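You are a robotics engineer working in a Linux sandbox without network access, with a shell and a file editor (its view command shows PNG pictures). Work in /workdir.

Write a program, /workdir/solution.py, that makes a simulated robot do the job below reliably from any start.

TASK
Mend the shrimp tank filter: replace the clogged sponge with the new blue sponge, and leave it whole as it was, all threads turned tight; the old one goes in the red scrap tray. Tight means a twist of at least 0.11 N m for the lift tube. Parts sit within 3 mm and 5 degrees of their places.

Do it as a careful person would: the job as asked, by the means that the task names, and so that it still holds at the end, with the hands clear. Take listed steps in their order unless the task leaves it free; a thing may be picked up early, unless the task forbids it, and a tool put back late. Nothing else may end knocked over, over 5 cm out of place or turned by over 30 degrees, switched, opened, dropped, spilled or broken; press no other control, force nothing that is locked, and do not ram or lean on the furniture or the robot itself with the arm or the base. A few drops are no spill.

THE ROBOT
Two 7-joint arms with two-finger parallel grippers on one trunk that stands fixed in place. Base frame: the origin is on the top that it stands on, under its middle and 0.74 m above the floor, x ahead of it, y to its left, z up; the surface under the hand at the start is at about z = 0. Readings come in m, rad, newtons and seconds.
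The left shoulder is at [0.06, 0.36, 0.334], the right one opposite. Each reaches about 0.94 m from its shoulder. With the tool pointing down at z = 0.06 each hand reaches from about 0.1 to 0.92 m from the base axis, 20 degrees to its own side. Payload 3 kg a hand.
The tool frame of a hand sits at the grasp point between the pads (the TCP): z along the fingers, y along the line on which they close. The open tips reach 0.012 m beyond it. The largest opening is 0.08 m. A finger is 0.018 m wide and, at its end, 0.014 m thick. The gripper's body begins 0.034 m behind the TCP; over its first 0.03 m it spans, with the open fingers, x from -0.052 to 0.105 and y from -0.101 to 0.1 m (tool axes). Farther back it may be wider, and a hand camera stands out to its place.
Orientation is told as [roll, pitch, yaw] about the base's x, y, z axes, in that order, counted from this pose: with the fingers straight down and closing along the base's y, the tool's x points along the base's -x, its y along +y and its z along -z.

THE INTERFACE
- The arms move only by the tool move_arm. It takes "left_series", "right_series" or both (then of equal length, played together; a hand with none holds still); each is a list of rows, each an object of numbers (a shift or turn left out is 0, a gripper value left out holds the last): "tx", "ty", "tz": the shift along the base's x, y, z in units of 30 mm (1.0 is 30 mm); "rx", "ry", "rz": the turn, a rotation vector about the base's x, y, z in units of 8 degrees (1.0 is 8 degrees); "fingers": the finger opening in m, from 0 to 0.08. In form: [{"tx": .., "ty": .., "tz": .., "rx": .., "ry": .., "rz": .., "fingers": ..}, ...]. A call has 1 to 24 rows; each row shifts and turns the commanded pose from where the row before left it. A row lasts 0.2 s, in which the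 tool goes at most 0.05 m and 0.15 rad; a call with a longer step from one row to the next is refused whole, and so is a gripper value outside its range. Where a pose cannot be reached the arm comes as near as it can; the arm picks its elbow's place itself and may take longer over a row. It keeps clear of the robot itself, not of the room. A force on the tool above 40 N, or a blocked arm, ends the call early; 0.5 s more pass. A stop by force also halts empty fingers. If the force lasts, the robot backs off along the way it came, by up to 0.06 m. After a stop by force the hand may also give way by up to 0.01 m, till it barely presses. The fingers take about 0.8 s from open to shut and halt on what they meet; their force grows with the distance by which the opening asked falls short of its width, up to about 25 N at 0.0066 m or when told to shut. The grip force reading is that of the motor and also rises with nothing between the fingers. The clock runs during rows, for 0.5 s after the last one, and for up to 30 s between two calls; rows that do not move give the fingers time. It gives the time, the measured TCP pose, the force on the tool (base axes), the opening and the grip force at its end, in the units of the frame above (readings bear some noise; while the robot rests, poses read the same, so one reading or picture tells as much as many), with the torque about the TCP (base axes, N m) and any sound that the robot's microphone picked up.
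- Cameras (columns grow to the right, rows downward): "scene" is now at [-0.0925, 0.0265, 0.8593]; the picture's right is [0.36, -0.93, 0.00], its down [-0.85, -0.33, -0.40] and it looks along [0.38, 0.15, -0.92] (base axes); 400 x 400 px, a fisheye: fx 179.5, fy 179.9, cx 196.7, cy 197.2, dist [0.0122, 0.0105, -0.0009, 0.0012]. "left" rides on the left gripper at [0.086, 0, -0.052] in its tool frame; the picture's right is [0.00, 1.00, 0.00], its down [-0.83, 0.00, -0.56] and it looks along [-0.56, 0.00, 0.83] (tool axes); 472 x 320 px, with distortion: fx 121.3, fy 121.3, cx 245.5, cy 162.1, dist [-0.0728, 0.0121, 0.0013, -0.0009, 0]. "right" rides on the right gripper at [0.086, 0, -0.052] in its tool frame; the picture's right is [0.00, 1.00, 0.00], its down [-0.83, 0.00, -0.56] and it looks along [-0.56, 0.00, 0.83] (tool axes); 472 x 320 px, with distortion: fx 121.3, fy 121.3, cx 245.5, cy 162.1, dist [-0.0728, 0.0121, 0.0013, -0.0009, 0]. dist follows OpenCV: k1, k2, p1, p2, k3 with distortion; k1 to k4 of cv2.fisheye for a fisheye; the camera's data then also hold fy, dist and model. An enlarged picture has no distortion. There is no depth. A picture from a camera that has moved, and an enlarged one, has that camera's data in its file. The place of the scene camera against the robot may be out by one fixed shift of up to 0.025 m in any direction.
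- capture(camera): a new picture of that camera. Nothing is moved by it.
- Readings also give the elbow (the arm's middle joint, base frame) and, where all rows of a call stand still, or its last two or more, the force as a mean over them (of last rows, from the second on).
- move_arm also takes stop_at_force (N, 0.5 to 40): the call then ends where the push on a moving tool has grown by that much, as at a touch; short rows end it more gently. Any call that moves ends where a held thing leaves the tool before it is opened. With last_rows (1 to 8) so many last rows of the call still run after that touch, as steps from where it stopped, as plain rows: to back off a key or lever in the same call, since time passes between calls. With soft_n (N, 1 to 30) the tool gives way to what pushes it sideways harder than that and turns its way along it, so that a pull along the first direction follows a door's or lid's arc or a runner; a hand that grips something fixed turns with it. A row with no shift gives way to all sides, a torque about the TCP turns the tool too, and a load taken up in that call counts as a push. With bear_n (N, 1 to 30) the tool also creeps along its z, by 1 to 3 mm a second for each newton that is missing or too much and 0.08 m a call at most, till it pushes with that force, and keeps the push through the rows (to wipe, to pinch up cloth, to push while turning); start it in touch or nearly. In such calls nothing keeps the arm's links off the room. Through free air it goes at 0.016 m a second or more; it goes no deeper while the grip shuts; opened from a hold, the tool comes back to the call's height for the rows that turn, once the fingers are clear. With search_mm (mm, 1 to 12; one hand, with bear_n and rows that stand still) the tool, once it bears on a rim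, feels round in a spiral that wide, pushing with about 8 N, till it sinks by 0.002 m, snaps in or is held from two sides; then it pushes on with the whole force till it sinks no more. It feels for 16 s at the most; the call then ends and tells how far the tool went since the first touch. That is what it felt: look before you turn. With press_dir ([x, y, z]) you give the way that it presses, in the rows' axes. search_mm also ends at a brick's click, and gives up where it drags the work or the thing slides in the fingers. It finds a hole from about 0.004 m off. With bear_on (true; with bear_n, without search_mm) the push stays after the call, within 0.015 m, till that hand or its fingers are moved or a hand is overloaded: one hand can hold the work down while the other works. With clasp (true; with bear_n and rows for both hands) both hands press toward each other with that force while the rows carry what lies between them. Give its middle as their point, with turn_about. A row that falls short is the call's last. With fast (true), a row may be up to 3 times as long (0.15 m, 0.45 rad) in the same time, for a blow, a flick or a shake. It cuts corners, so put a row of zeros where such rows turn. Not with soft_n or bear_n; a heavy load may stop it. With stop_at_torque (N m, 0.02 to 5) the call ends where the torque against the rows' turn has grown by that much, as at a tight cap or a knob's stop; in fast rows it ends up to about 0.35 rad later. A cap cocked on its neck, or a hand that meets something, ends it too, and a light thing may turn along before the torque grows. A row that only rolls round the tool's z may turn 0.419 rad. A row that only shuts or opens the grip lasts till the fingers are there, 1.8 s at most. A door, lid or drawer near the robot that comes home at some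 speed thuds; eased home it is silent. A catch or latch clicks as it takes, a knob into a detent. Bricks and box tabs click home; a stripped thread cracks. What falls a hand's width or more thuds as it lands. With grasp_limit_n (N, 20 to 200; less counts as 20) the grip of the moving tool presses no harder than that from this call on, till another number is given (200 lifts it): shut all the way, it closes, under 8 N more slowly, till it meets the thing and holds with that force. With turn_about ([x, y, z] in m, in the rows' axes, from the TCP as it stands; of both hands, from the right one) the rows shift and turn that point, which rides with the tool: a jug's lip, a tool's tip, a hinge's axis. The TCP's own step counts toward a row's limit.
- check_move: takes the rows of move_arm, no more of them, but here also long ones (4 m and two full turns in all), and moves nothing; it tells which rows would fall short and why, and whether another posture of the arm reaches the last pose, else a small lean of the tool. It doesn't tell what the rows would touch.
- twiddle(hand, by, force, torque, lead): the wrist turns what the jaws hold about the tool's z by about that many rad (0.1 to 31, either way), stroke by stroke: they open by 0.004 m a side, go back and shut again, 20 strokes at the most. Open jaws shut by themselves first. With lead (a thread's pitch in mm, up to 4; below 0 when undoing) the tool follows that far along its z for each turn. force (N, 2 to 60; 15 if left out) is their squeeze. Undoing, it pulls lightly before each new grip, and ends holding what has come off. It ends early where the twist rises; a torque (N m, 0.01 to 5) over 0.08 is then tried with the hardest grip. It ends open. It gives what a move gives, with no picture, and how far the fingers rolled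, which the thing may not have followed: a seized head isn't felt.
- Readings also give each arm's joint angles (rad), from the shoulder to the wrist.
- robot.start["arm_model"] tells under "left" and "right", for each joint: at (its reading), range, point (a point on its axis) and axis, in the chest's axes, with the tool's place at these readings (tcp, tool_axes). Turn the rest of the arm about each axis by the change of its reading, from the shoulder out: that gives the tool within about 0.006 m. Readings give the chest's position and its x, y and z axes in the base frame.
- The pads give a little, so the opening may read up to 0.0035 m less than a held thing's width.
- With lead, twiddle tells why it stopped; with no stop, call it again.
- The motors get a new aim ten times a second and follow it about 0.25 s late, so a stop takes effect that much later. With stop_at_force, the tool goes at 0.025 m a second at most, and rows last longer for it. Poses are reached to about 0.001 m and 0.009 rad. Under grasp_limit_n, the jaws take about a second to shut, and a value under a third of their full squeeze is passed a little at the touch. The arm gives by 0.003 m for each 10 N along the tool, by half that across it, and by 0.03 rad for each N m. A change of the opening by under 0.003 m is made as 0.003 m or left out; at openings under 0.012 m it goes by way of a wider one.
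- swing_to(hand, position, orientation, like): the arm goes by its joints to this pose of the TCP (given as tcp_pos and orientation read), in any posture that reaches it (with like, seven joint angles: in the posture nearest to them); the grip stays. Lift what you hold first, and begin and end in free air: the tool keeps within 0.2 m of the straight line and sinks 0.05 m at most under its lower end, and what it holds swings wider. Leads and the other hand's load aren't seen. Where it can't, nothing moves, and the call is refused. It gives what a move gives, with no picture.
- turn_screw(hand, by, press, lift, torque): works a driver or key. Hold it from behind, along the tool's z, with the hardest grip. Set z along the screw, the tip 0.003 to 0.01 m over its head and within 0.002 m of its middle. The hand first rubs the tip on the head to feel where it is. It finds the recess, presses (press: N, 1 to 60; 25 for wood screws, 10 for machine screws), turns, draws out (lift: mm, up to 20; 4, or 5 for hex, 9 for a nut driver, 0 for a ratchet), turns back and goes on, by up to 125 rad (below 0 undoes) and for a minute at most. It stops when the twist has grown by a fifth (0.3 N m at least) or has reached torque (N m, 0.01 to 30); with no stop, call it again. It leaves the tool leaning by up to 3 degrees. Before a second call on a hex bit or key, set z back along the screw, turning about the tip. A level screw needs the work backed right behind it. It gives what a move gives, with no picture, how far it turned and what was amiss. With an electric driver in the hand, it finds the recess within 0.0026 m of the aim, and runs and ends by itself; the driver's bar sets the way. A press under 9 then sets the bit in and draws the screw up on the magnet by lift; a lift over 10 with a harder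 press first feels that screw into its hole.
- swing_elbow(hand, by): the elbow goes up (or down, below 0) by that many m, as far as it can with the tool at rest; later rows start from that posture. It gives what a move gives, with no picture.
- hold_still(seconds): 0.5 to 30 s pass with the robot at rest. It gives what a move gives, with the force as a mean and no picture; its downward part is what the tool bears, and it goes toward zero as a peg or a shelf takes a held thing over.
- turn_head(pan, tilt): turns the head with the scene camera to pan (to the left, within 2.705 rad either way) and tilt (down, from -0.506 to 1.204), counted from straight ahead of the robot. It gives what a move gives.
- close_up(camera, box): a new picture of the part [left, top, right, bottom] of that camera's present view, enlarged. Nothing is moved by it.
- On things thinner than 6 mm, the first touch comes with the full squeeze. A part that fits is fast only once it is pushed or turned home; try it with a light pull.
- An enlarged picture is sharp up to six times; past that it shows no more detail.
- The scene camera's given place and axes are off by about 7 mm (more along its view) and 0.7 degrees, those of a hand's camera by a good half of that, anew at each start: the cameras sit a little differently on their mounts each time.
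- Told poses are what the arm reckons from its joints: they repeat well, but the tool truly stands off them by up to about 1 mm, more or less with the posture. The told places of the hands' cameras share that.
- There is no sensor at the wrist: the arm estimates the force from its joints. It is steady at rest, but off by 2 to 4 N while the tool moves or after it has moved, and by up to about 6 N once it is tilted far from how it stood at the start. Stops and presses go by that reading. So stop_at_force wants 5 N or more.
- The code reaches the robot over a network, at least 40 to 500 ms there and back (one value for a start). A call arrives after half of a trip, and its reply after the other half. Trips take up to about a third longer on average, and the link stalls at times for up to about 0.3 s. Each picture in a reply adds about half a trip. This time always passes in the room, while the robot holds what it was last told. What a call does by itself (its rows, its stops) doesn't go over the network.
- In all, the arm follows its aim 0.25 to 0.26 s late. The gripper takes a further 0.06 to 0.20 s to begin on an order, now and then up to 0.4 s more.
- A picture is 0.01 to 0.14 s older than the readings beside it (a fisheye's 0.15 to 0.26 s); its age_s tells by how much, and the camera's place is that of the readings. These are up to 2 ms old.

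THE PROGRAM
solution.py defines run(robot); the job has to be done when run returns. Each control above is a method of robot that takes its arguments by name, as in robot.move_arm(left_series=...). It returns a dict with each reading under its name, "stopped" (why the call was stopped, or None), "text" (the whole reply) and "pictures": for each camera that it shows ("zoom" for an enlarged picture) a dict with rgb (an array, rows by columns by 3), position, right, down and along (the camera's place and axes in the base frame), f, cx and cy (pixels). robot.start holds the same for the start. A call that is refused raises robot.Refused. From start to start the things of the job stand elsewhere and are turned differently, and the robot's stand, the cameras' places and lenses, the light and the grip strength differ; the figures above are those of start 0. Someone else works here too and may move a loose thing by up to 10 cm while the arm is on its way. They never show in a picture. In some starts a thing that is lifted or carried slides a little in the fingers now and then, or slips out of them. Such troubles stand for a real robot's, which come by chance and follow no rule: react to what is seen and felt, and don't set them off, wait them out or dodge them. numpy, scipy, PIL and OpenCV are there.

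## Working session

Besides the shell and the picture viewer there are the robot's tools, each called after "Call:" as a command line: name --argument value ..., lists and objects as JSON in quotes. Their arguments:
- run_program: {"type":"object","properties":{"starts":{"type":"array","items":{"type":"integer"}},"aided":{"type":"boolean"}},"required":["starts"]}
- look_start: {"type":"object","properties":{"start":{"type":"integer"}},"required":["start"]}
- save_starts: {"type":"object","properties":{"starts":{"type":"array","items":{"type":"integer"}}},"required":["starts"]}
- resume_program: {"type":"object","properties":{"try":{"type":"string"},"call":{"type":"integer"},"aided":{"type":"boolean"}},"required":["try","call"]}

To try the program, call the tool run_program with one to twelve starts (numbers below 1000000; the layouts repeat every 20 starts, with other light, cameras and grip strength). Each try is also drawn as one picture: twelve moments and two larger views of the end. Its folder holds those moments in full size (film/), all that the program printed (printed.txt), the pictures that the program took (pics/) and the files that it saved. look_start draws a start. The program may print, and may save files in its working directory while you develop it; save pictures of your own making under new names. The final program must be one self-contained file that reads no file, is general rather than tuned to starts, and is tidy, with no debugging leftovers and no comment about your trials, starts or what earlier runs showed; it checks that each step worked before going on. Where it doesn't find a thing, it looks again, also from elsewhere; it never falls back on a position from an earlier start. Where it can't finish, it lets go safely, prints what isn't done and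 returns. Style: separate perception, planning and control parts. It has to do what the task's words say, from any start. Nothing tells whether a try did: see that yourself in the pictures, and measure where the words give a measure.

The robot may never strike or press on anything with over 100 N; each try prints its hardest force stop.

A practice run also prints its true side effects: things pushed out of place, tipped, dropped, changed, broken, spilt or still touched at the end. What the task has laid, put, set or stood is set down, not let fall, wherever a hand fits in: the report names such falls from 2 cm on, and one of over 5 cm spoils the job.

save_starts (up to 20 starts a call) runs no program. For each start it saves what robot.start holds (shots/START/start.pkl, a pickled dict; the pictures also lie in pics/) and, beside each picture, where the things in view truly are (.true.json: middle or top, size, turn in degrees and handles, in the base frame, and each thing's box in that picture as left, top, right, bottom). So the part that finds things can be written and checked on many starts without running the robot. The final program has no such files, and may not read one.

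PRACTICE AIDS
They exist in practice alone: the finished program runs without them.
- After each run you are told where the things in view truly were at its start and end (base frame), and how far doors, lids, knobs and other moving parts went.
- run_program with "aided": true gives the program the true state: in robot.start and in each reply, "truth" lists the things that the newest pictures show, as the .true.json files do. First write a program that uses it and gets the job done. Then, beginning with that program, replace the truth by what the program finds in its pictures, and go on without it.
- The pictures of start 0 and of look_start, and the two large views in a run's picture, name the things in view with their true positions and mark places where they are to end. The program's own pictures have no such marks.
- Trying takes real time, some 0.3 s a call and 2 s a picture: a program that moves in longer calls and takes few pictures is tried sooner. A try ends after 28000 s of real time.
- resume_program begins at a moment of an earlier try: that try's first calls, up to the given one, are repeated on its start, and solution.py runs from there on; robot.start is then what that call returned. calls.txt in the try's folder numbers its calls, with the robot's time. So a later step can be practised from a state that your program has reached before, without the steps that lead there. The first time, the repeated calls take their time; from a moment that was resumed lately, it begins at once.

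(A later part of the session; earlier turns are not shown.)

```bash
cd /workdir && cat src/d_arm.py && cat src/e_look.py
```

```text
# ======================================================================================
# Control
# ======================================================================================

FINGERS_DOWN = np.diag([-1.0, 1.0, -1.0])
ROW_TIME = 0.2
FULL_GRIP = 200
TOUCHING = 0.5  # N: empty jaws at rest squeeze less than this
CLAMPING = 9.0  # N: a squeeze over this tells that the jaws have met something hard


def row(shift, turn=(0.0, 0.0, 0.0)):
    values = np.r_[shift / 0.03, np.degrees(turn) / 8]
    return dict(zip(("tx", "ty", "tz", "rx", "ry", "rz"), map(float, values)))


def kind_of_stop(text):
    if not text:
        return None
    return "slip" if "left the tool" in text else "torque" if "torque" in text else "push"


class Arms:
    """Moves the right hand by poses, and keeps the left arm out of its way."""

    def __init__(self, robot):
        self.robot = robot
        self.reading = robot.start
        self.limit = FULL_GRIP
        self.sync(math.pi)

    @property
    def pos(self):
        return np.array(self.reading["right_tcp_pos"])

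    @property
    def frame(self):
        return Rotation.from_euler("xyz", self.reading["right_orientation"]).as_matrix() @ FINGERS_DOWN

    @property
    def opening(self):
        return self.reading["right_opening"]

    @property
    def squeeze(self):
        return self.reading["right_finger_force"]

    def weigh(self):
        """The upward force on the hand at rest."""
        self.reading = self.robot.hold_still(seconds=0.5)
        return self.reading.get("right_mean force", self.reading["right_force"])[2]

    def sync(self, near=None):
        """Takes the measured pose as the one aimed at, with the heading counted from near."""
        near = self.aim.heading if near is None else near
        frame = self.aim_frame = self.frame
        self.aim = Pose(self.pos, near + wrap(math.atan2(frame[0, 1], -frame[1, 1]) - near),
                        math.atan2(frame[2, 0], -frame[2, 2]))

    def rows_through(self, poses):
        rows, pos, frame = [], self.aim.pos, self.aim_frame
        for pose in poses:
            new = tool_axes(pose.heading, pose.tilt)
            rows.append(row(pose.pos - pos, Rotation.from_matrix(new @ frame.T).as_rotvec()))
            pos, frame = pose.pos, new
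        return rows

    def can_reach(self, poses):
        steps = []
        for a, b in zip([self.aim] + poses, poses):
            count = 1 + int(turn_between(a, b) / 2.0)
            steps += [between(a, b, (k + 1) / count) for k in range(count)]
        try:
            return "fall short" not in self.robot.check_move(right_series=self.rows_through(steps))["text"]
        except self.robot.Refused:
            return False

    def play(self, poses, **options):
        """Runs through poses, a row each, and tells the kind of stop if there was one."""
        for first in range(0, len(poses), 24):
            batch = poses[first:first + 24]
            self.reading = self.robot.move_arm(right_series=self.rows_through(batch), **options)
            if self.reading["stopped"]:
                self.sync((self.aim.heading + batch[-1].heading) / 2)
                return kind_of_stop(self.reading["stopped"])
            self.aim, self.aim_frame = batch[-1], tool_axes(batch[-1].heading, batch[-1].tilt)
        return None

    def line(self, goal, speed=0.16, spin=0.65, **options):
        count = 1 + int(max(np.linalg.norm(goal.pos - self.aim.pos) / speed, turn_between(goal, self.aim) / spin) / ROW_TIME)
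        steps = np.r_[0.4, np.ones(count), 0.4] if count > 3 else np.ones(count)
        return self.play([between(self.aim, goal, u) for u in np.cumsum(steps) / steps.sum()], **options)

    def miss(self, goal):
        """How far the hand is from a pose, in distance and in angle."""
        turn = Rotation.from_matrix(tool_axes(goal.heading, goal.tilt) @ self.frame.T).magnitude()
        return np.linalg.norm(goal.pos - self.pos), turn

    def fingers(self, opening, limit=FULL_GRIP):
        options = {} if limit == self.limit else {"grasp_limit_n": limit}
        self.limit = limit
        for _ in range(3):
            self.reading = self.robot.move_arm(right_series=[{"fingers": float(np.clip(opening, 0.0, 0.08))}], **options)
            if not self.reading["stopped"]:
                return
            self.reading = self.robot.hold_still(seconds=0.8)
            self.sync()
            if abs(self.opening - opening) < 0.002:
                return

    def pinch(self, opening):
        """Shuts to an exact opening, trying again where the jaws miss it."""
        asked = opening
        for _ in range(10):
            self.fingers(asked)
            error = self.opening - opening
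            if abs(error) < 0.0007 and self.squeeze < CLAMPING / 2:
                return
            asked -= np.clip(error, -0.0002, 0.0002)
            self.fingers(opening + 0.016)
        raise Setback("the jaws do not stop at the opening asked")

    def draw_in_left(self, shoulder):
        shift = shoulder + [0.30, -0.03, 0.17] - self.reading["left_tcp_pos"]
        count = 1 + int(np.linalg.norm(shift) / 0.03)
        self.reading = self.robot.move_arm(left_series=[row(shift / count)] * count)

    def stow_left(self, azimuth):
        """Stands the left arm upright, with its narrow side toward an azimuth."""
        model = self.robot.start["arm_model"]["left"]
        joints = [-azimuth, -0.25, 0.0, 0.7, 0.0, 1.9, 0.0]
        frame, pos = np.array(model["tool_axes"]).T, np.array(model["tcp"])
        for k in reversed(range(7)):
            turn = turned(np.array(model["axis"][k]) * (joints[k] - model["at"][k]))
            frame, pos = turn @ frame, turn @ (pos - model["point"][k]) + model["point"][k]
        try:
            self.reading = self.robot.swing_to(
                hand="left", position=(pos + self.robot.start["chest position"]).tolist(),
                orientation=Rotation.from_matrix(frame @ FINGERS_DOWN).as_euler("xyz").tolist(), like=joints)
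        except self.robot.Refused as refusal:
            print(f"The left arm stays where it is: {refusal}")


class Eye:
    """Takes pictures with the right hand's camera."""

    def __init__(self, robot, arms):
        self.robot, self.arms = robot, arms
        self.mount = np.zeros(6)
        self.first = self.view(robot.start["pictures"]["right"])

    def view(self, picture):
        return View(picture, self.arms.pos, self.arms.frame, self.arms.opening, self.mount)

    def wide(self):
        return self.view(self.robot.capture(camera="right")["pictures"]["right"])

    def close(self, bodies, margin):
        """An enlarged view of bodies and a margin round them."""
        points = np.vstack([hull_points(body) for body in bodies])
        points = (points[:, None] + margin * np.vstack([np.eye(3)[:2], -np.eye(3)[:2]])).reshape(-1, 3)
        first = self.first
        first.seat_camera(self.mount)
        pixels = first.project(first.tool_pos + (points - self.arms.pos) @ self.arms.frame @ first.tool_frame.T)
        low, high = np.clip(pixels.min(0), 0, first.size), np.clip(pixels.max(0), 0, first.size)
        half = first.size / 2 * np.clip(1.1 * ((high - low) / first.size).max(), 1 / 6, 0.99)
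        centre = np.clip((low + high) / 2, half, first.size - half)
        box = [int(v) for v in np.r_[centre - half, centre + half]]
        return self.view(self.robot.close_up(camera="right", box=box)["pictures"]["zoom"])


FAINT_MATCH, GOOD_MATCH, CLEAR_MATCH, SURE_MATCH = 0.4, 0.55, 0.62, 0.7
LOOKOUTS = [Pose(np.array([0.40, 0.12, 0.36]), deg(135), deg(15)),
            Pose(np.array([0.36, 0.09, 0.36]), deg(225), deg(15)),
            Pose(np.array([0.24, 0.10, 0.36]), deg(225), deg(15))]
FURTHER_LOOKOUTS = [Pose(np.array([0.42, -0.15, 0.33]), deg(135), deg(25)),
                    Pose(np.array([0.33, 0.20, 0.33]), deg(150), deg(30)),
                    Pose(np.array([0.25, 0.02, 0.33]), deg(170), deg(35))]


class Hand:
    """Safe moves of the right hand, and the looks that keep the world's picture true."""

    def __init__(self, robot):
        self.arms = Arms(robot)
        self.eye = Eye(robot, self.arms)
        self.world = World(robot.start)
        self.demand = SURE_MATCH

    # ---- moving

    def cloud(self, opening=None):
        return hand_points(max(self.arms.opening, opening or 0.0), self.world.hold)

    def line(self, goal, **options):
        """A straight move; tells whether it got there without a touch. A felt slip is checked by eye."""
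        for _ in range(6):
            stop = self.arms.line(goal, **options)
            if stop != "slip":
                return stop is None
            if self.world.hold:
                self.check_hold()
        raise Setback("the grip keeps slipping")

    def go(self, goal, within=0.0012, **options):
        for _ in range(4):
            if not self.line(goal, **options):
                raise Setback("the hand met something")
            distance, turn = self.arms.miss(goal)
            if distance < within and turn < 0.012:
                return
            self.arms.sync()
        if distance > 0.004 or turn > 0.03:
            raise Setback("the arm fell short")

    def route(self, goal, then=(), opening=None):
        """A clear route to a pose which the arm can follow, and from there through further poses, or None."""
        for route in islice(clear_routes(self.world, self.arms.aim, goal, self.cloud(opening)), 4):
            if self.arms.can_reach([*route, goal, *then]):
                return route
        return None

    def follow(self, route):
        for pose in route:
            self.go(pose, within=0.002, speed=0.12)

    def visit(self, goal):
        """Goes to a pose if there is a way, and tells whether there was."""
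        route = self.route(goal)
        self.follow(route or [])
        return route is not None

    def approach(self, poses, rise, opening=None):
        """Goes to hover over the first of the poses that the arm can reach, and returns it, or None."""
        for pose in varied(poses):
            route = self.route(raised(pose, rise), [pose], opening)
            if route is not None:
                self.follow(route)
                return pose
        return None

    def rise(self, height, speed=0.06):
        """Goes straight up, as far as the arm can."""
        self.arms.sync()
        while height > 0.02 and not self.arms.can_reach([raised(self.arms.aim, height)]):
            height -= 0.02
        self.go(raised(self.arms.aim, height), within=0.003, speed=speed)

    # ---- looking

    def held(self):
        hold = self.world.hold
        return [held_body(hold, self.arms.pos, self.arms.frame)] if hold else []

    def jaws_fit(self, part):
        """Whether the jaws stand as wide as a hard part is where it is gripped."""
        return abs(self.arms.opening - part.grip.shut) < 0.004

    def match_hold(self):
        part, (guess,) = self.world.hold.part, self.held()
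        view = self.eye.close([guess], 0.006)
        stem = [standing(FOOT, self.world.filter)]
        near = fit_held(view, part, guess, stem)
        if near.score > SURE_MATCH + 0.05:
            return near
        far = fit_held(view, part, guess, stem, wide=True)
        return far if far.score > max(near.score + 0.03, SURE_MATCH) else near

    def check_hold(self):
        """Sees that the part is still in the hand, and how it sits there now."""
        world, arms = self.world, self.arms
        hold, (guess,) = world.hold, self.held()
        part, match = hold.part, self.match_hold()
        enough = FAINT_MATCH if arms.squeeze > TOUCHING else CLEAR_MATCH
        if not (match.score > enough if part.soft else any(map(self.jaws_fit, sides_of(part)))):
            world.hold = None
            raise Setback(f"the {part.name} has slipped from the hand")
        if match.score > GOOD_MATCH:
            world.hold = hold_of(part, match.body, arms.pos, arms.frame)
            if abs(world.hold.tilt - hold.tilt) < deg(7 if part.soft else 1.5):
                (body,) = moved([guess], middle(part, match.body) - middle(part, guess))
                world.hold = hold_of(part, body, arms.pos, arms.frame)

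    def match_filter(self, pos, reach):
        bodies, blockers = self.world.filter_bodies(pos), [*self.world.loose.values(), *self.held()]
        view = self.eye.close(bodies, reach)
        return view, fit_level(view, bodies, reach, blockers)

    def check_filter(self, reach=0.006):
        """Measures the filter's place anew and returns the view."""
        view, match = self.match_filter(self.world.filter, reach)
        if match.score < GOOD_MATCH:
            self.world.filter_moved = True
            raise Setback("the filter is not where it was")
        self.world.filter = match.body.pos * [1, 1, 0]
        return view

    def match_part(self, part, spot, reach):
        """Looks for a part near a spot. Returns it, as the way up that it lies, and its match."""
        spot = np.r_[spot[:2], TRAY_FLOOR * self.world.in_tray(spot)]
        view = self.eye.close([standing(part.shape, spot)], reach + (0.025 if part is TUBE else 0.005))
        blockers = self.world.bodies([part]) + self.held()
        matches = [(side, fit_loose(view, side, spot, reach, blockers)) for side in sides_of(part)]
        return max(matches, key=lambda found: found[1].score + 0.07 * (found[0] is part))

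    def match_on_stem(self, view, part, height):
        """Measures a part that should sit on the stem at about this height."""
        guess = standing(part.shape, self.world.filter + UP * height)
        blockers = [b for b in self.world.filter_bodies() if b.shape is not part.shape]
        shifts = shift_grid(0.004, 0.0005, UP)
        guess = moved([guess], shifts[edge_scores(view, [guess], shifts, 0.0005, blockers).argmax()])[0]
        return fit_level(view, [guess], 0.002, blockers, rise=0.002)

    def spot_filter(self, wide):
        world = self.world
        spots = [s for s in world.table.spots(wide, "grey", 0.05, 0.01) if wide.shows(hull_points(standing(FOOT, s))).mean() > 0.5]
        matches = [fit_level(wide, world.filter_bodies(spot), 0.05, self.held()) for spot in spots[:10]]
        for rough in sorted(matches, key=lambda m: -m.score)[:3]:
            if rough.score > 0.4:
                _, match = self.match_filter(rough.body.pos, 0.01)
                if match.score > GOOD_MATCH:
                    world.filter, world.filter_moved = match.body.pos * [1, 1, 0], False
                    return

    def share(self, wide, colour, part, body):
        """How much of a body's place a wide view shows in that colour; nothing if the place is mostly hidden."""
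        world, centre = self.world, middle(part, body)
        core = centre + 0.55 * (hull_points(body) - centre)
        seen = wide.shows(core, world.bodies([part]) + self.held())
        return world.table.coloured(wide, colour, core[seen]).mean() if seen.mean() > 0.45 else 0.0

    def believable(self, wide, part, body):
        """Whether a body is well in view, of the part's colour, and on the free top beside the other things."""
        world, centre = self.world, middle(part, body)[None]
        return (wide.shows(hull_points(body)).mean() > 0.75 and self.share(wide, part.colour, part, body) > 0.3
                and (not world.mapped or world.table.room_at(centre)[0] > 0.005)
                and all(body_gap(other, centre) > 0.004 for other in world.bodies()))

    def spot_part(self, wide, part):
        world = self.world
        spots = world.table.spots(wide, part.colour, part.radius, min(part.height / 2, 0.02), world.bodies())
        for spot in spots[span(spots, world.right_shoulder) < REACH][:4]:
            side, match = self.match_part(part, spot, 0.03 if part is TUBE else 0.016)
            if match.score > self.demand and self.believable(wide, side, match.body):
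                world.loose[side] = match.body
                return

    def spot_on_stem(self, *sides):
        """Looks whether a part is on the stem, one of these ways up, in its place or caught above it."""
        world, part = self.world, sides[0]
        if not world.fits_next(part):
            return
        view = self.eye.close(world.filter_bodies() + [standing(part.shape, world.filter + UP * STEM_TOP)], 0.004)
        heights = (part.seat + THREAD_LENGTH,) if part is TUBE else (part.seat, SHOULDER, STEM_TOP - 0.005)
        matches = [(side, self.match_on_stem(view, side, height)) for side in sides for height in heights]
        for side, match in sorted(matches, key=lambda found: -found[1].score):
            above = match.body.pos[2] - side.seat
            if match.score > CLEAR_MATCH and above > -0.003:
                if side is TUBE:
                    world.tube_rise = above
                if side is TUBE or above < 0.005:
                    world.stack.append(side)
                else:
                    world.loose[side] = match.body
                return

    def all_found(self):
        world = self.world
        return not (world.filter_moved or world.tray is None or world.missing())

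    def spot_missing(self, wide):
        world = self.world
        world.tray = world.tray or world.table.find_tray(wide)
        if world.filter_moved:
            self.spot_filter(wide)
        for part in world.missing():
            self.spot_part(wide, part)

    def review(self):
        """Notices loose things that have been moved, as far as the camera sees from here. Returns the view."""
        world, wide = self.world, self.eye.wide()
        for part, body in list(world.loose.items()):
            if self.share(wide, "bare", part, body) > 0.6:
                del world.loose[part]
                self.spot_part(wide, part)
        if world.tray is not None:
            points = world.tray.pos + shift_grid(0.05, 0.01, level(world.tray.azimuth), level(world.tray.azimuth + math.pi / 2))
            points = points[wide.shows(points, world.bodies() + self.held())] + UP * TRAY_FLOOR
            if len(points) > 20 and world.table.coloured(wide, "bare", points).mean() > 0.15:
                world.tray = world.table.find_tray(wide)
        if not self.all_found():
            raise Setback("something has been moved")
        return wide
```

```bash
cd /workdir && cat src/a_head.py
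```

```text
"""Mends the shrimp tank filter with the right arm.

The lift tube is unscrewed, the top plate and the white sponge are laid aside, the clogged sponge goes
into the scrap tray, and the filter is built up again round the blue sponge and screwed tight.
Everything is found with the right hand's camera. Lengths are in m, angles in rad, in the base frame.
"""
import math
from collections import Counter, namedtuple
from functools import partial
from itertools import islice

import cv2
import numpy as np
from scipy import ndimage
from scipy.optimize import least_squares
from scipy.spatial.transform import Rotation

# ======================================================================================
# The things and the hand
# ======================================================================================

UP = np.array([0.0, 0.0, 1.0])
deg = math.radians

# A turned shape about its z axis. Solids are (bore, radius, bottom, top), rims (radius, height).
Shape = namedtuple("Shape", "solids rims")
# How a part is taken: the TCP's height over its underside and distance short of its axis, the hand's
# tilt, the opening to come with, and the opening while it is carried.
Grip = namedtuple("Grip", "height short tilt wide shut")
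# A part of the filter; seat is the height of its underside when it is in its place.
Part = namedtuple("Part", "name colour radius height seat soft shape grip")
# A shape in the room: the middle of its underside, and its axes as columns.
Body = namedtuple("Body", "shape pos axes")
# The hand: the TCP, the azimuth of the tool's x, and the fingers' tilt from straight down toward it.
Pose = namedtuple("Pose", "pos heading tilt")
# The scrap tray: its middle on the table and the azimuth of its long side.
Tray = namedtuple("Tray", "pos azimuth")

BORE = 0.009
STEM_TOP = 0.136
SHOULDER = 0.120
THREAD_LEAD = 0.003 / (2 * math.pi)
THREAD_LENGTH = 0.009
TRAY_HALF = np.array([0.07, 0.06])
TRAY_RIM, TRAY_FLOOR = 0.03, 0.004
SLIDING_GRIP = 0.0506  # the opening that holds a sponge without clamping it on the stem


def sponge(name, colour, height, seat, grip_height):
    low, high = 0.001, height - 0.001
    shape = Shape(((BORE, 0.028, low, high),), ((0.028, low), (0.028, high), (BORE, 0.0), (BORE, height)))
    return Part(name, colour, 0.028, height, seat, True, shape, Grip(grip_height, 0.003, deg(45), 0.08, 0.046))


OLD = sponge("clogged sponge", "brown", 0.036, 0.044, 0.021)
NEW = sponge("blue sponge", "blue", 0.036, 0.044, 0.021)
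WHITE = sponge("white sponge", "white", 0.026, 0.080, 0.018)
PLATE = Part("top plate", "dark", 0.028, 0.016, 0.106, False,
             Shape(((BORE, 0.028, 0.0, 0.004), (BORE, 0.015, 0.004, 0.016)),
                   ((0.028, 0.0), (0.028, 0.004), (0.015, 0.016), (BORE, 0.016))),
             Grip(0.0185, 0.0, 0.0, 0.06, 0.029))
UPTURNED = PLATE._replace(shape=Shape(((BORE, 0.015, 0.0, 0.012), (BORE, 0.028, 0.012, 0.016)),
                                      ((0.015, 0.0), (0.028, 0.012), (0.028, 0.016), (BORE, 0.016))),
                          grip=Grip(0.019, 0.0, 0.0, 0.08, 0.055))
TUBE = Part("lift tube", "green", 0.016, 0.070, 0.122, False,
            Shape(((0.0, 0.016, 0.0, 0.0175), (0.0, 0.0105, 0.0175, 0.070)),
                  ((0.016, 0.0), (0.016, 0.0175), (0.0105, 0.070), (0.0075, 0.070))),
            Grip(0.048, 0.0, 0.0, 0.05, 0.020))
FOOT = Shape(((0.0, 0.0575, 0.004, 0.0065), (0.0, 0.028, 0.020, 0.040), (0.0, 0.008, 0.040, SHOULDER),
              (0.0, 0.0057, SHOULDER, 0.135)),
             ((0.0575, 0.0065), (0.028, 0.040), (0.008, SHOULDER), (0.0051, STEM_TOP)))
REBUILT = (NEW, WHITE, PLATE, TUBE)


class Setback(Exception):
    """A step went wrong in a way that a new look and a new attempt may mend."""


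def sides_of(part):
    """The ways up in which a part may be found, as far as they differ."""
    return (PLATE, UPTURNED) if part in (PLATE, UPTURNED) else (part,)


def wrap(angle):
    return (angle + math.pi) % (2 * math.pi) - math.pi


def level(azimuth):
    return np.array([math.cos(azimuth), math.sin(azimuth), 0.0])


def turned(rotvec):
    return Rotation.from_rotvec(rotvec).as_matrix()


def span(a, b):
    """The distance between points as seen from above."""
    return np.linalg.norm((np.asarray(a) - b)[..., :2], axis=-1)


def tool_axes(heading, tilt):
    x = math.cos(tilt) * level(heading) + math.sin(tilt) * UP
    z = math.sin(tilt) * level(heading) - math.cos(tilt) * UP
    return np.column_stack([x, np.cross(z, x), z])


def standing(shape, pos):
    return Body(shape, np.asarray(pos, float), np.eye(3))


def middle(part, body):
    return body.pos + body.axes[:, 2] * part.height / 2


def upended(part, body, shape):
    """The same body, described from its other end."""
    return Body(shape, body.pos + body.axes[:, 2] * part.height, body.axes * [-1, 1, -1])


def lean_of(body):
    return math.acos(np.clip(body.axes[2, 2], -1, 1))


def hull_points(body):
    """Points all round the outside of a body."""
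    a = np.linspace(0, 2 * math.pi, 16, endpoint=False)
    rings = [np.c_[r * np.cos(a), r * np.sin(a), np.full(len(a), z)]
             for _, r, bottom, top in body.shape.solids for z in (bottom, (bottom + top) / 2, top)]
    return body.pos + np.vstack(rings) @ body.axes.T


def hand_boxes(opening):
    """Boxes round the fingers, palm, camera and wrist, as x, y and z ranges in the tool frame."""
    half = opening / 2
    boxes = []
    for side in (-1, 1):
        boxes.append(((-0.009, 0.009), sorted((side * half, side * (half + 0.014))), (-0.010, 0.012)))
        boxes.append(((-0.011, 0.011), sorted((side * half, side * (half + 0.028))), (-0.034, -0.010)))
    boxes += [((-0.020, 0.020), (-0.103, 0.103), (-0.060, -0.034)),
              ((-0.030, 0.030), (-0.103, 0.103), (-0.100, -0.060)),
              ((-0.052, -0.028), (-0.017, 0.017), (-0.085, -0.047)),
              ((0.020, 0.073), (-0.015, 0.015), (-0.085, -0.060)),
              ((0.073, 0.108), (-0.022, 0.022), (-0.085, -0.049)),
              ((-0.046, 0.046), (-0.090, 0.090), (-0.140, -0.100)),
              ((-0.060, 0.060), (-0.060, 0.060), (-0.270, -0.140))]
    return np.array(boxes)
```

```bash
cd /workdir && cat src/c_plan.py
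```

```text
# ======================================================================================
# Planning
# ======================================================================================

# A part in the hand: the middle of its underside in the tool frame, and the hand's tilt that stands it up.
Hold = namedtuple("Hold", "part offset tilt")

ARM_BASE = Shape(((0.0, 0.065, 0.0, 0.42),), ())
REACH = 0.86
UPRIGHT = deg(8)


def box_points(box, step):
    ticks = [np.linspace(lo, hi, math.ceil((hi - lo) / step) + 1) for lo, hi in box]
    grid = np.stack(np.meshgrid(*ticks, indexing="ij"), -1)
    skin = np.ones(grid.shape[:3], bool)
    skin[1:-1, 1:-1, 1:-1] = False
    return grid[skin]


def hand_points(opening, hold=None):
    """Points all over the hand and what it holds, in the tool frame."""
    clouds = [box_points(box, 0.03 if box[2, 0] < -0.12 else 0.012) for box in hand_boxes(opening)]
    if hold:
        clouds.append(hull_points(held_body(hold, np.zeros(3), np.eye(3))))
    return np.vstack(clouds)


def held_body(hold, tool_pos, tool_frame):
    return Body(hold.part.shape, tool_pos + tool_frame @ hold.offset, tool_frame @ tool_axes(0.0, hold.tilt).T)


def hold_of(part, body, tool_pos, tool_frame):
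    """How a body sits in the hand once the fingers have centred it."""
    if part.soft and body.axes[:, 2] @ tool_frame[:, 2] > 0:
        body = upended(part, body, part.shape)
    axis = body.axes[:, 2] @ tool_frame
    return Hold(part, (body.pos - tool_pos) @ tool_frame * [1, 0, 1], math.atan2(axis[0], -axis[2]))


def usual_hold(part, **changes):
    grip = part.grip._replace(**changes)
    return Hold(part, np.array([grip.short, 0.0, -grip.height]) @ tool_axes(0.0, grip.tilt), grip.tilt)


def holds_for(part, on_stem):
    """The ways to take an upright part that suit what is to be done with it next."""
    if part is UPTURNED and on_stem:
        return [usual_hold(part, height=0.014, short=0.005, tilt=deg(tilt)) for tilt in (88, 78)]
    if part is OLD and not on_stem:
        return [usual_hold(part, short=0.0, tilt=0.0)]
    return [usual_hold(part)]


def resting_hold(hold):
    """A hold as it counts for setting down: where the hand cannot tilt far enough, the part is rested on its edge."""
    cloud = hand_points(0.08)
    palm = cloud[cloud[:, 2] < -0.03]
    for tilt in np.linspace(hold.tilt, 0.0, 50):
        frame = tool_axes(0.0, tilt)
        body = held_body(hold, np.zeros(3), frame)
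        lowest = hull_points(body)[:, 2].min()
        if (palm @ frame[2]).min() > lowest + 0.003:
            break
    return hold if tilt == hold.tilt else Hold(hold.part, np.r_[body.pos[:2], lowest] @ frame, tilt)


def release_opening(part):
    return 0.068 if part.soft else part.grip.wide


def placing(hold, pos, heading):
    """The hand's pose that stands a held part upright at a place."""
    return Pose(pos - tool_axes(heading, hold.tilt) @ hold.offset, heading, hold.tilt)


def placed_points(cloud, pose):
    return pose.pos + cloud @ tool_axes(pose.heading, pose.tilt).T


def between(a, b, u):
    return Pose(a.pos + u * (b.pos - a.pos), a.heading + u * (b.heading - a.heading), a.tilt + u * (b.tilt - a.tilt))


def raised(pose, height):
    return pose._replace(pos=pose.pos + height * UP)


def turn_between(a, b):
    return math.hypot(a.heading - b.heading, a.tilt - b.tilt)


def corner(a, b):
    """The distance from a block, given the distances beyond two of its faces."""
    return np.hypot(np.maximum(a, 0), np.maximum(b, 0)) + np.minimum(np.maximum(a, b), 0)


def body_gap(body, points):
    local = (points - body.pos) @ body.axes
    out = span(local, 0)
    return min(corner(out - radius, np.maximum(bottom - local[:, 2], local[:, 2] - top)).min()
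               for _, radius, bottom, top in body.shape.solids)


def beyond_rim(tray, points):
    """How far outside the tray's rim points lie, as seen from above."""
    sides = np.column_stack([level(tray.azimuth), level(tray.azimuth + math.pi / 2)])
    return (np.abs((points - tray.pos) @ sides) - TRAY_HALF).max(-1)


class World:
    """What is known of where everything is."""

    def __init__(self, start):
        self.left_shoulder, self.right_shoulder = (
            np.add(start["chest position"], start["arm_model"][side]["point"][0]) for side in ("left", "right"))
        self.table = Table()
        self.mapped = False
        self.filter = None
        self.filter_moved = True
        self.tray = None
        self.stack = [OLD, WHITE, PLATE, TUBE]
        self.loose = {}
        self.cramped = []
        self.hold = None
        self.laid_in_tray = False
        self.tube_rise = 0.0
        self.tight = False

    def filter_bodies(self, pos=None):
        pos = self.filter if pos is None else pos
        return [standing(FOOT, pos)] + [standing(part.shape, pos + UP * (part.seat + self.tube_rise * (part is TUBE)))
                                        for part in self.stack]

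    def bodies(self, without=()):
        """The filter and the loose parts."""
        fitted = [] if self.filter is None or FOOT in without else self.filter_bodies()
        return fitted + [body for part, body in self.loose.items() if part not in without]

    def draw_map(self):
        covered = [(self.filter, 0.07), (self.tray.pos, 0.085)] + [(body.pos, 0.04) for body in self.loose.values()]
        self.table.settle(self.bodies(), covered)
        self.mapped = True

    def missing(self):
        """The parts whose place is not known."""
        known = [part.name for part in (*self.stack, *self.loose, *(self.hold or [])[:1])]
        return [part for part in (OLD, *REBUILT) if part.name not in known]

    def fits_next(self, part):
        """Whether the stack reaches just up to a part's seat."""
        return math.isclose(part.seat, NEW.seat + sum(below.height for below in self.stack))

    def in_tray(self, pos):
        return self.tray is not None and beyond_rim(self.tray, pos) < -0.015

    def scrapped(self):
        return self.laid_in_tray and OLD in self.loose and self.in_tray(middle(OLD, self.loose[OLD]))

    def next_to_take(self):
        loose = [part for part in self.loose if part is not OLD]
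        astray = [part for part, body in self.loose.items() if self.on_stem(body.pos)]
        astray += [part for part in loose if self.in_tray(middle(part, self.loose[part]))]
        if astray:
            return astray[0]
        if not self.scrapped():
            return self.stack[-1] if OLD in self.stack else OLD
        return next(filter(self.fits_next, loose), None)

    def neighbours(self, part):
        """The loose parts that lie close to one, the nearest first."""
        centre = middle(part, self.loose[part])
        gaps = {other: span(middle(other, body), centre) for other, body in self.loose.items()
                if other is not part and not (other is OLD and self.scrapped())}
        return sorted((other for other in gaps if gaps[other] < 0.13), key=gaps.get)

    def body_of(self, part):
        return self.loose.get(part) or standing(part.shape, self.filter + UP * part.seat)

    def forget(self, part):
        self.loose.pop(part, None)
        if part in self.stack:
            self.stack.remove(part)
        if part is OLD:
            self.laid_in_tray = False

    def on_stem(self, pos):
        return span(pos, self.filter) < 0.012

    def bearing(self, pos):
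        """The direction from the right shoulder to a place."""
        return math.atan2(pos[1] - self.right_shoulder[1], pos[0] - self.right_shoulder[0])

    def clearance(self, points, without=()):
        """The least distance of points from things. Whatever borders the free top is taken as a steep slope."""
        bodies = self.bodies(without) + [standing(ARM_BASE, self.left_shoulder * [1, 1, 0])]
        gaps = [body_gap(body, points) for body in bodies]
        if self.tray is not None:
            out = beyond_rim(self.tray, points)
            gaps.append(corner(np.maximum(out, -0.005 - out), points[:, 2] - TRAY_RIM).min())
        if self.mapped:
            slope = (points[:, 2] + 2 * self.table.room_at(points)) / math.sqrt(5)
            gaps.append(np.maximum(slope, points[:, 2] - 0.28).min())
        return min(gaps)


def gap_along(world, poses, cloud, without=(), enough=-1.0):
    """The least clearance on the way through poses; it gives up once that falls under enough."""
    gap = 1.0
    for a, b in zip(poses, poses[1:]):
        steps = 1 + int(max(np.linalg.norm(b.pos - a.pos) / 0.015, turn_between(a, b) / 0.12))
        for u in np.linspace(0, 1, steps + 1):
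            gap = min(gap, world.clearance(placed_points(cloud, between(a, b, u)), without))
            if gap < enough:
                return gap
    return gap


def clear_routes(world, start, goal, cloud):
    """Routes that rise, cross and come down again without touching anything, the lowest first."""
    wanted = min(0.02, *(world.clearance(placed_points(cloud, p)) - 0.002 for p in (start, goal)))
    low, high = sorted((start.pos[2], goal.pos[2]))
    low = min(high, max(low, 0.12 if abs(start.tilt - goal.tilt) > deg(50) else 0.06))
    for z in [*np.arange(low, high, 0.03), *np.arange(high, max(high, 0.33) + 0.03, 0.03)]:
        a, b = (raised(p, max(0, z - p.pos[2])) for p in (start, goal))
        aside = between(a, b, 0.5).pos
        outward = (aside - world.left_shoulder) * [1, 1, 0]
        aside = aside + outward * max(0, 0.26 / np.linalg.norm(outward) - 1)
        for turn in ([], [b._replace(pos=a.pos)], [a._replace(pos=b.pos)], [a._replace(pos=aside), b._replace(pos=aside)]):
            route = [start, a, *turn, b, goal]
            if gap_along(world, route, cloud, enough=wanted) >= wanted:
                yield [q for p, q in zip(route, route[1:]) if np.linalg.norm(p.pos - q.pos) + turn_between(p, q) > 1e-6]


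def headings(world, pos, tilt):
    """Headings that the wrist may manage at a place, each with how awkward it is."""
    turns, easiest = (range(40, 321, 10), 75) if abs(tilt) > deg(20) else (range(80, 351, 10), 95)
    return [(world.bearing(pos) + deg(turn), 4e-5 * abs(turn - easiest)) for turn in turns]


def rank_poses(world, options, cloud, rise, without=(), least=0.003):
    """Sorts (pose, awkwardness) options by the room that the hand has on its way down."""
    gaps = [gap_along(world, [pose, raised(pose, rise)], cloud, without, least) for pose, _ in options]
    order = sorted(range(len(options)), key=lambda k: options[k][1] - min(gaps[k], 0.022))
    return [options[k][0] for k in order if gaps[k] >= least]


def varied(poses):
    """The first few of the ranked poses, and after them only such as differ widely from those before."""
    chosen = poses[:6]
    for pose in poses[6:]:
        if all(turn_between(pose, other) > deg(18) for other in chosen):
            chosen.append(pose)
    return chosen[:20]


def upright_options(world, hold, pos):
    return [(placing(hold, pos, heading), cost) for heading, cost in headings(world, pos, hold.tilt)]


def awkward_options(body, point, ways, opening):
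    """Grips round a point of a body, for (heading, awkwardness) pairs, at each tilt that clears it and the table."""
    cloud, options = hand_points(opening), []
    for heading, cost in ways:
        for tilt in map(deg, (-38, -33, -27, -20, -10, 0, 15, 30, 45, 52)):
            points = placed_points(cloud, Pose(point, heading, tilt))
            lift = max(0.0, 0.003 - points[:, 2].min())
            if lift < 0.007 and body_gap(body, points + lift * UP) > 0.002:
                options.append((Pose(point + lift * UP, heading, tilt), cost + 0.3 * lift + 0.003 * abs(tilt)))
    return options


def stand_up_options(world, part, body):
    """Grips for a part that has fallen over or is hemmed in, from which it can be stood up elsewhere."""
    cloud, options = hand_points(part.grip.wide), []
    ends = [body, upended(part, body, part.shape)] if part.soft and lean_of(body) > deg(60) else [body]
    for end in ends:
        ways = headings(world, end.pos, 0.0)
        if lean_of(end) > UPRIGHT:
            toward, least = math.atan2(end.axes[1, 2], end.axes[0, 2]), world.bearing(end.pos) + deg(20)
            ways = [(least + (heading - least) % (2 * math.pi), 0.0) for heading in (toward, toward + math.pi)]
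        point = end.pos + end.axes[:, 2] * (part.grip.height + (0.004 if part.soft else 0.0))
        for pose, cost in awkward_options(end, point, ways, part.grip.wide):
            hold = hold_of(part, end, pose.pos, tool_axes(pose.heading, pose.tilt))
            if deg(-45) < hold.tilt < deg(80) and placed_points(cloud, placing(hold, np.zeros(3), 0.0))[:, 2].min() > 0.004:
                options.append((pose, cost + 0.008 * max(0.0, -hold.tilt)))
    return options


def dragging_options(world, part, body):
    """Grips that need only bring a part away from where it lies: the jaws will turn it as they shut."""
    toward = math.atan2(body.axes[1, 2], body.axes[0, 2])
    askew = [(heading, cost, abs(math.sin(heading - toward)) * math.sin(lean_of(body)))
             for heading, cost in headings(world, body.pos, math.pi / 4)]
    ways = [(heading, cost + 0.01 * skew) for heading, cost, skew in askew if part is not TUBE or skew < 0.8]
    return awkward_options(body, middle(part, body), ways, 0.08)


def fit_for_stem(world, hold):
    """Whether a part, held as it is, can be taken right down the stem."""
    part = hold.part
    pose = placing(hold, world.filter + UP * part.seat, 0.0)
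    height, off_axis = pose.pos[2] - part.seat, span(pose.pos, world.filter)
    if not part.soft:
        return abs(hold.tilt) < deg(10) and off_axis < 0.005 and -0.008 < height - part.grip.height < 0.012
    gap = body_gap(standing(FOOT, world.filter), placed_points(hand_points(SLIDING_GRIP), pose))
    return gap > 0.001 and off_axis < 0.009 and 0.015 < height < part.height + 0.001


def free_spots(world, part):
    """Places on the bare table to lay a part aside, near the filter but with room for the hand."""
    spots = world.table.cells[::3]
    reach = span(spots, world.right_shoulder)
    margins = [world.table.room_at(spots) - 0.11, reach - 0.36, 0.72 - reach, span(spots, world.left_shoulder) - 0.24,
               span(spots, 0) - 0.23, span(spots, world.filter) - 0.16,
               span(spots, world.tray.pos) - (0.16 if part is TUBE else 0.14)]
    margins += [span(spots, body.pos) - (0.15 if TUBE in (part, other) else 0.125) for other, body in world.loose.items()]
    margins += [span(spots, place) - 0.08 for place in world.cramped]
    cost = span(spots, world.filter) - 20 * np.minimum(np.min(margins, axis=0), 0)
    for _ in range(4):
        spot = spots[cost.argmin()]
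        yield spot
        cost = cost + 10 * (span(spots, spot) < 0.06)


def tray_options(world, hold):
    """Poses that set the held sponge on the tray's floor, or a little short of it if the rim is in the way."""
    along, across = level(world.tray.azimuth), level(world.tray.azimuth + math.pi / 2)
    options = []
    for a in (-0.02, 0.0, 0.02):
        for b in (-0.012, 0.0, 0.012):
            for short in (0.0, 0.005):
                pos = world.tray.pos + a * along + b * across + UP * (TRAY_FLOOR + short)
                options += [(pose, cost + 0.05 * math.hypot(a, b) + 1.5 * short)
                            for pose, cost in upright_options(world, hold, pos)[1::2]]
    return options
```

```bash
cd /workdir && sed -n 1,290p src/f_job.py
```

```text
PRESS = 0.0085  # aiming this far into the tube pushes the foot on the table with about 15 N, so that it cannot turn
SPREAD = 0.28  # the share of that by which the pushing arm strays outward
SOFT_GRIP = 22  # N: with this grip the fingers slip on the tube at about 0.25 N m, twice the twist that is asked
STALL_TORQUE = 0.25
TUBE_CLEAR = 0.04
NUDGES = [np.zeros(3)] + [r * level(a) for r, count in ((0.0008, 5), (0.0016, 9), (0.0026, 7))
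                          for a in np.linspace(0, 2 * math.pi, count, endpoint=False)]


class Job(Hand):
    """The steps of the job. The next one is always chosen from what is known, so any can be taken again."""

    def __init__(self, robot):
        super().__init__(robot)
        self.robot = robot
        self.far_views = []
        self.calibrated = False
        self.twists = None
        self.cocked = False
        self.checked = False

    def next_step(self):
        world, hold = self.world, self.world.hold
        if not world.mapped:
            return self.survey
        if not self.all_found():
            return self.search
        if not self.calibrated:
            return self.calibrate
        if hold and hold.part is OLD:
            return self.scrap
        if hold:
            return self.mount if world.scrapped() and world.fits_next(hold.part) and fit_for_stem(world, hold) else self.park
        if TUBE in world.stack and (OLD in world.stack or self.cocked):
            return self.unscrew
        if UPTURNED in world.stack:
            return self.turn_over
        if world.next_to_take():
            return partial(self.take, world.next_to_take())
        if not world.tight:
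            return self.tighten
        return None if self.checked else self.inspect

    # ---- getting to know the scene

    def survey(self):
        world, arms = self.world, self.arms
        arms.draw_in_left(world.left_shoulder)
        arms.stow_left(deg(-40))
        for k, pose in enumerate(LOOKOUTS + FURTHER_LOOKOUTS):
            if (k < len(LOOKOUTS) or not self.all_found()) and self.visit(pose):
                wide = self.eye.wide()
                world.table.add(wide)
                self.spot_missing(wide)
                if world.filter is not None:
                    view, match = self.match_filter(world.filter, 0.016)
                    if match.score > GOOD_MATCH:
                        self.far_views.append(view)
        if not self.all_found():
            raise Setback("not everything is to be seen")
        world.draw_map()
        away = world.filter - world.left_shoulder
        arms.stow_left(math.atan2(away[1], away[0]))

    def search(self):
        world = self.world
        self.rise(max(0.0, 0.25 - self.arms.pos[2]), speed=0.12)
        about = [Pose(world.filter + UP * 0.23, world.bearing(world.filter) + deg(turn), 0.0) for turn in (100, 190, 280)]
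        for pose in [self.arms.aim, *about, *LOOKOUTS, *FURTHER_LOOKOUTS]:
            if self.visit(pose):
                self.spot_missing(self.eye.wide())
                if not world.filter_moved:
                    for part in world.missing():
                        self.spot_on_stem(*sides_of(part))
                if self.all_found():
                    self.demand = SURE_MATCH
                    return
        self.demand = CLEAR_MATCH
        raise Setback("not everything is to be seen")

    def calibrate(self):
        """Looks at the filter from all round, to learn how the camera sits on the hand."""
        world = self.world
        low, high = self.twist_range()
        views = []
        for heading in (high, (low + high) / 2, low):
            if not self.visit(Pose(world.filter + UP * 0.225, heading, 0.0)):
                raise Setback("there is no way round the filter")
            world.table.add(self.eye.wide())
            views.append(self.eye.close(world.filter_bodies(), 0.012))
        mount, matches = fit_mount(views + self.far_views, world.filter_bodies())
        if min(match.score for match in matches[:3]) < GOOD_MATCH:
            world.filter_moved, self.far_views = True, []
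            raise Setback("the views of the filter do not agree")
        self.eye.mount, world.filter, self.calibrated = mount, matches[2].body.pos * [1, 1, 0], True
        world.draw_map()

    def twist_range(self):
        """The least and the greatest heading between which the hand can turn the tube."""
        world = self.world
        if self.twists is None or span(self.twists[0], world.filter) > 0.012:
            tried = world.bearing(world.filter) + np.radians(np.arange(90, 351, 20))
            poses = [placing(usual_hold(TUBE), world.filter + UP * TUBE.seat, heading) for heading in tried]
            labels, count = ndimage.label([
                world.clearance(placed_points(hand_points(TUBE.grip.wide), pose), (FOOT,)) > 0.003
                and self.route(raised(pose, 0.06), [pose]) is not None for pose in poses])
            run = tried[labels == np.bincount(labels[labels > 0]).argmax()] if count else []
            if len(run) < 4:
                raise Setback("there is no room to turn the tube")
            self.twists = world.filter, run[0] + deg(10), run[-1] - deg(10)
        return self.twists[1:]

    # ---- the thread

    def measure_tube(self):
        """Measures where the stem is and how far up its thread the tube stands."""
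        world = self.world
        match = self.match_on_stem(self.check_filter(), TUBE, TUBE.seat + world.tube_rise)
        if match.score < GOOD_MATCH:
            world.stack.remove(TUBE)
            raise Setback("the tube is not on the stem")
        world.tube_rise = match.body.pos[2] - TUBE.seat

    def grip_tube(self, heading, limit=FULL_GRIP):
        """Takes a new grip on the tube, true to the stem's axis."""
        world, arms = self.world, self.arms

        def pose():
            return placing(usual_hold(TUBE), world.filter + UP * (TUBE.seat + world.tube_rise), heading)

        if np.linalg.norm(arms.pos - pose().pos) > 0.008:
            if not self.visit(raised(pose(), 0.055)):
                raise Setback("there is no way to the tube")
            arms.fingers(TUBE.grip.wide)
            self.measure_tube()
            self.go(raised(pose(), 0.055))
            self.lower(pose())
        else:
            self.go(pose()._replace(heading=arms.aim.heading))
            self.go(pose(), spin=1.9)
        self.measure_tube()
        if span(arms.pos, world.filter) > 0.0006:
            self.go(pose(), within=0.0007)
        arms.fingers(0.0, limit)
        if not self.jaws_fit(TUBE):
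            raise Setback("the fingers have missed the tube")

    def twist(self, heading, spin, press=PRESS, **options):
        """Turns the gripped tube along its thread, with a push that keeps the foot still.

        Tells whether it was stopped, and how far the push has slid the fingers down the tube.
        """
        world, arms = self.world, self.arms
        hold, start, height = world.hold or usual_hold(TUBE), arms.aim, arms.pos[2]
        foot = start.pos + tool_axes(start.heading, start.tilt) @ hold.offset
        foot = foot - press * (UP + SPREAD * level(world.bearing(world.filter)))
        path = np.linspace(start.heading, heading, 2 + int(abs(heading - start.heading) / spin / ROW_TIME))
        poses = [placing(hold, foot + UP * THREAD_LEAD * (h - start.heading), h) for h in path]
        stop = arms.line(poses[0], speed=0.025) or arms.play(poses[1:], **options)
        if not stop:
            arms.line(poses[-1]._replace(pos=arms.pos + UP * 0.0003))
        travel = THREAD_LEAD * (arms.aim.heading - start.heading)
        world.tube_rise = np.clip(world.tube_rise + travel, -0.001, THREAD_LENGTH)
        return bool(stop), height + travel - arms.pos[2]

    def let_go_of_tube(self):
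        self.arms.fingers(TUBE_CLEAR, self.arms.limit)
        self.arms.sync()
        self.world.hold = None

    def unscrew(self):
        world, arms = self.world, self.arms
        low, high = self.twist_range()
        world.tight = False
        needed = (THREAD_LENGTH - world.tube_rise) / THREAD_LEAD + deg(100)
        for stroke in range(1, math.ceil((needed + deg(1000)) / (high - low)) + 1):
            self.grip_tube(low)
            load = arms.weigh()
            stopped, _ = self.twist(high, 1.2)
            if not stopped and stroke * (high - low) > needed and self.tube_comes_off(load):
                return
            self.let_go_of_tube()
        raise Setback("the tube does not come off")

    def tube_comes_off(self, load):
        """Pulls lightly, and goes on to lift the tube if the filter neither weighs on it nor comes along."""
        world, arms = self.world, self.arms
        start = arms.aim
        arms.line(raised(start, 0.004), speed=0.01)
        if arms.weigh() > load - 4.0:
            arms.line(raised(start, 0.012), speed=0.02)
            world.stack.remove(TUBE)
            world.hold = usual_hold(TUBE)
            bodies = world.filter_bodies()
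            view = self.eye.close(bodies, 0.006)
            down, up = (fit_level(view, moved(bodies, UP * lift), 0.003, self.held()) for lift in (0.0, 0.010))
            if down.score > up.score:
                self.cocked = False
                self.lift_clear()
                return True
            world.stack.append(TUBE)
        arms.line(start, speed=0.01)
        return False

    def screw_on(self, low):
        """One stroke down the thread. Tells whether the tube has come to stand so fast that the fingers slip on it."""
        world, arms = self.world, self.arms
        lowest = arms.pos[2] - 0.007
        while arms.aim.heading > low + deg(3) and arms.pos[2] > lowest:
            free = max(deg(40), (world.tube_rise - 0.0012) / THREAD_LEAD)
            press = PRESS / 2 if world.hold else PRESS
            stopped, slid = self.twist(max(low, arms.aim.heading - free), 0.65, press, stop_at_torque=STALL_TORQUE)
            if (stopped or slid > 0.0015) and not world.hold:
                if arms.aim.heading < low + deg(12):
                    break
                if self.twist(arms.aim.heading - deg(20), 0.4)[1] > 0.0009:
                    return True
            elif stopped:
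                break
        return False

    def tighten(self):
        """Screws the tube down, stroke by stroke, until it is seen to be seated and has stalled in two grips."""
        world, arms = self.world, self.arms
        low, high = self.twist_range()
        idle, stalls = 0.0, 0
        for _ in range(30):
            if not world.hold:
                self.grip_tube(high, SOFT_GRIP)
            before, start = world.tube_rise, arms.aim.heading
            stalls += self.screw_on(low)
            swept = start - arms.aim.heading
            self.let_go_of_tube()
            self.measure_tube()
            idle = idle + swept if before - world.tube_rise < 0.4 * swept * THREAD_LEAD else 0.0
            if world.tube_rise < 0.003 and (stalls > 1 or idle > deg(600)):
                world.tight = True
                self.rise(0.055)
                return
            if stalls > 1 or idle > deg(700):
                break
        self.cocked = True
        raise Setback("the tube does not run down its thread")

    # ---- taking and leaving

    def lower(self, pose):
        if not self.line(pose, stop_at_force=8):
            raise Setback("the hand met something on its way down")
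        self.go(pose)

    def touch_down(self, pose):
        """Lowers the held part, gently at the last, until it rests at about this pose."""
        if not self.line(raised(pose, 0.004), stop_at_force=8) and self.arms.pos[2] > pose.pos[2] + 0.008:
            raise Setback(f"the {self.world.hold.part.name} met something on its way down")
        self.line(raised(pose, -0.001 if self.world.hold.part.soft else -0.002), speed=0.005, stop_at_force=6)

    def release(self, rise):
        part, self.world.hold = self.world.hold.part, None
        self.arms.fingers(release_opening(part))
        self.rise(rise)

    def lift_clear(self):
        """Lifts the held part clear of the stem or the table, and sees that it is still there."""
        for _ in range(3):
            (body,) = self.held()
            floor = STEM_TOP + 0.01 if span(body.pos, self.world.filter) < 0.03 else 0.02
            short = floor - hull_points(body)[:, 2].min()
            if short > 0:
                self.rise(short, speed=0.04)
            self.check_hold()
            if short < 0.003:
                return

    def measure(self, part, reach):
        """Looks where exactly a part is."""
        world, body = self.world, self.world.body_of(part)
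        if part in world.stack:
            self.check_filter()
            return
        if world.on_stem(body.pos):
            side, match = part, self.match_on_stem(self.eye.close([body], reach), part, body.pos[2])
        else:
            side, match = self.match_part(part, middle(part, body), reach)
        del world.loose[part]
        if match.score < GOOD_MATCH:
            raise Setback(f"the {part.name} is not where it was")
        world.loose[side] = match.body
```

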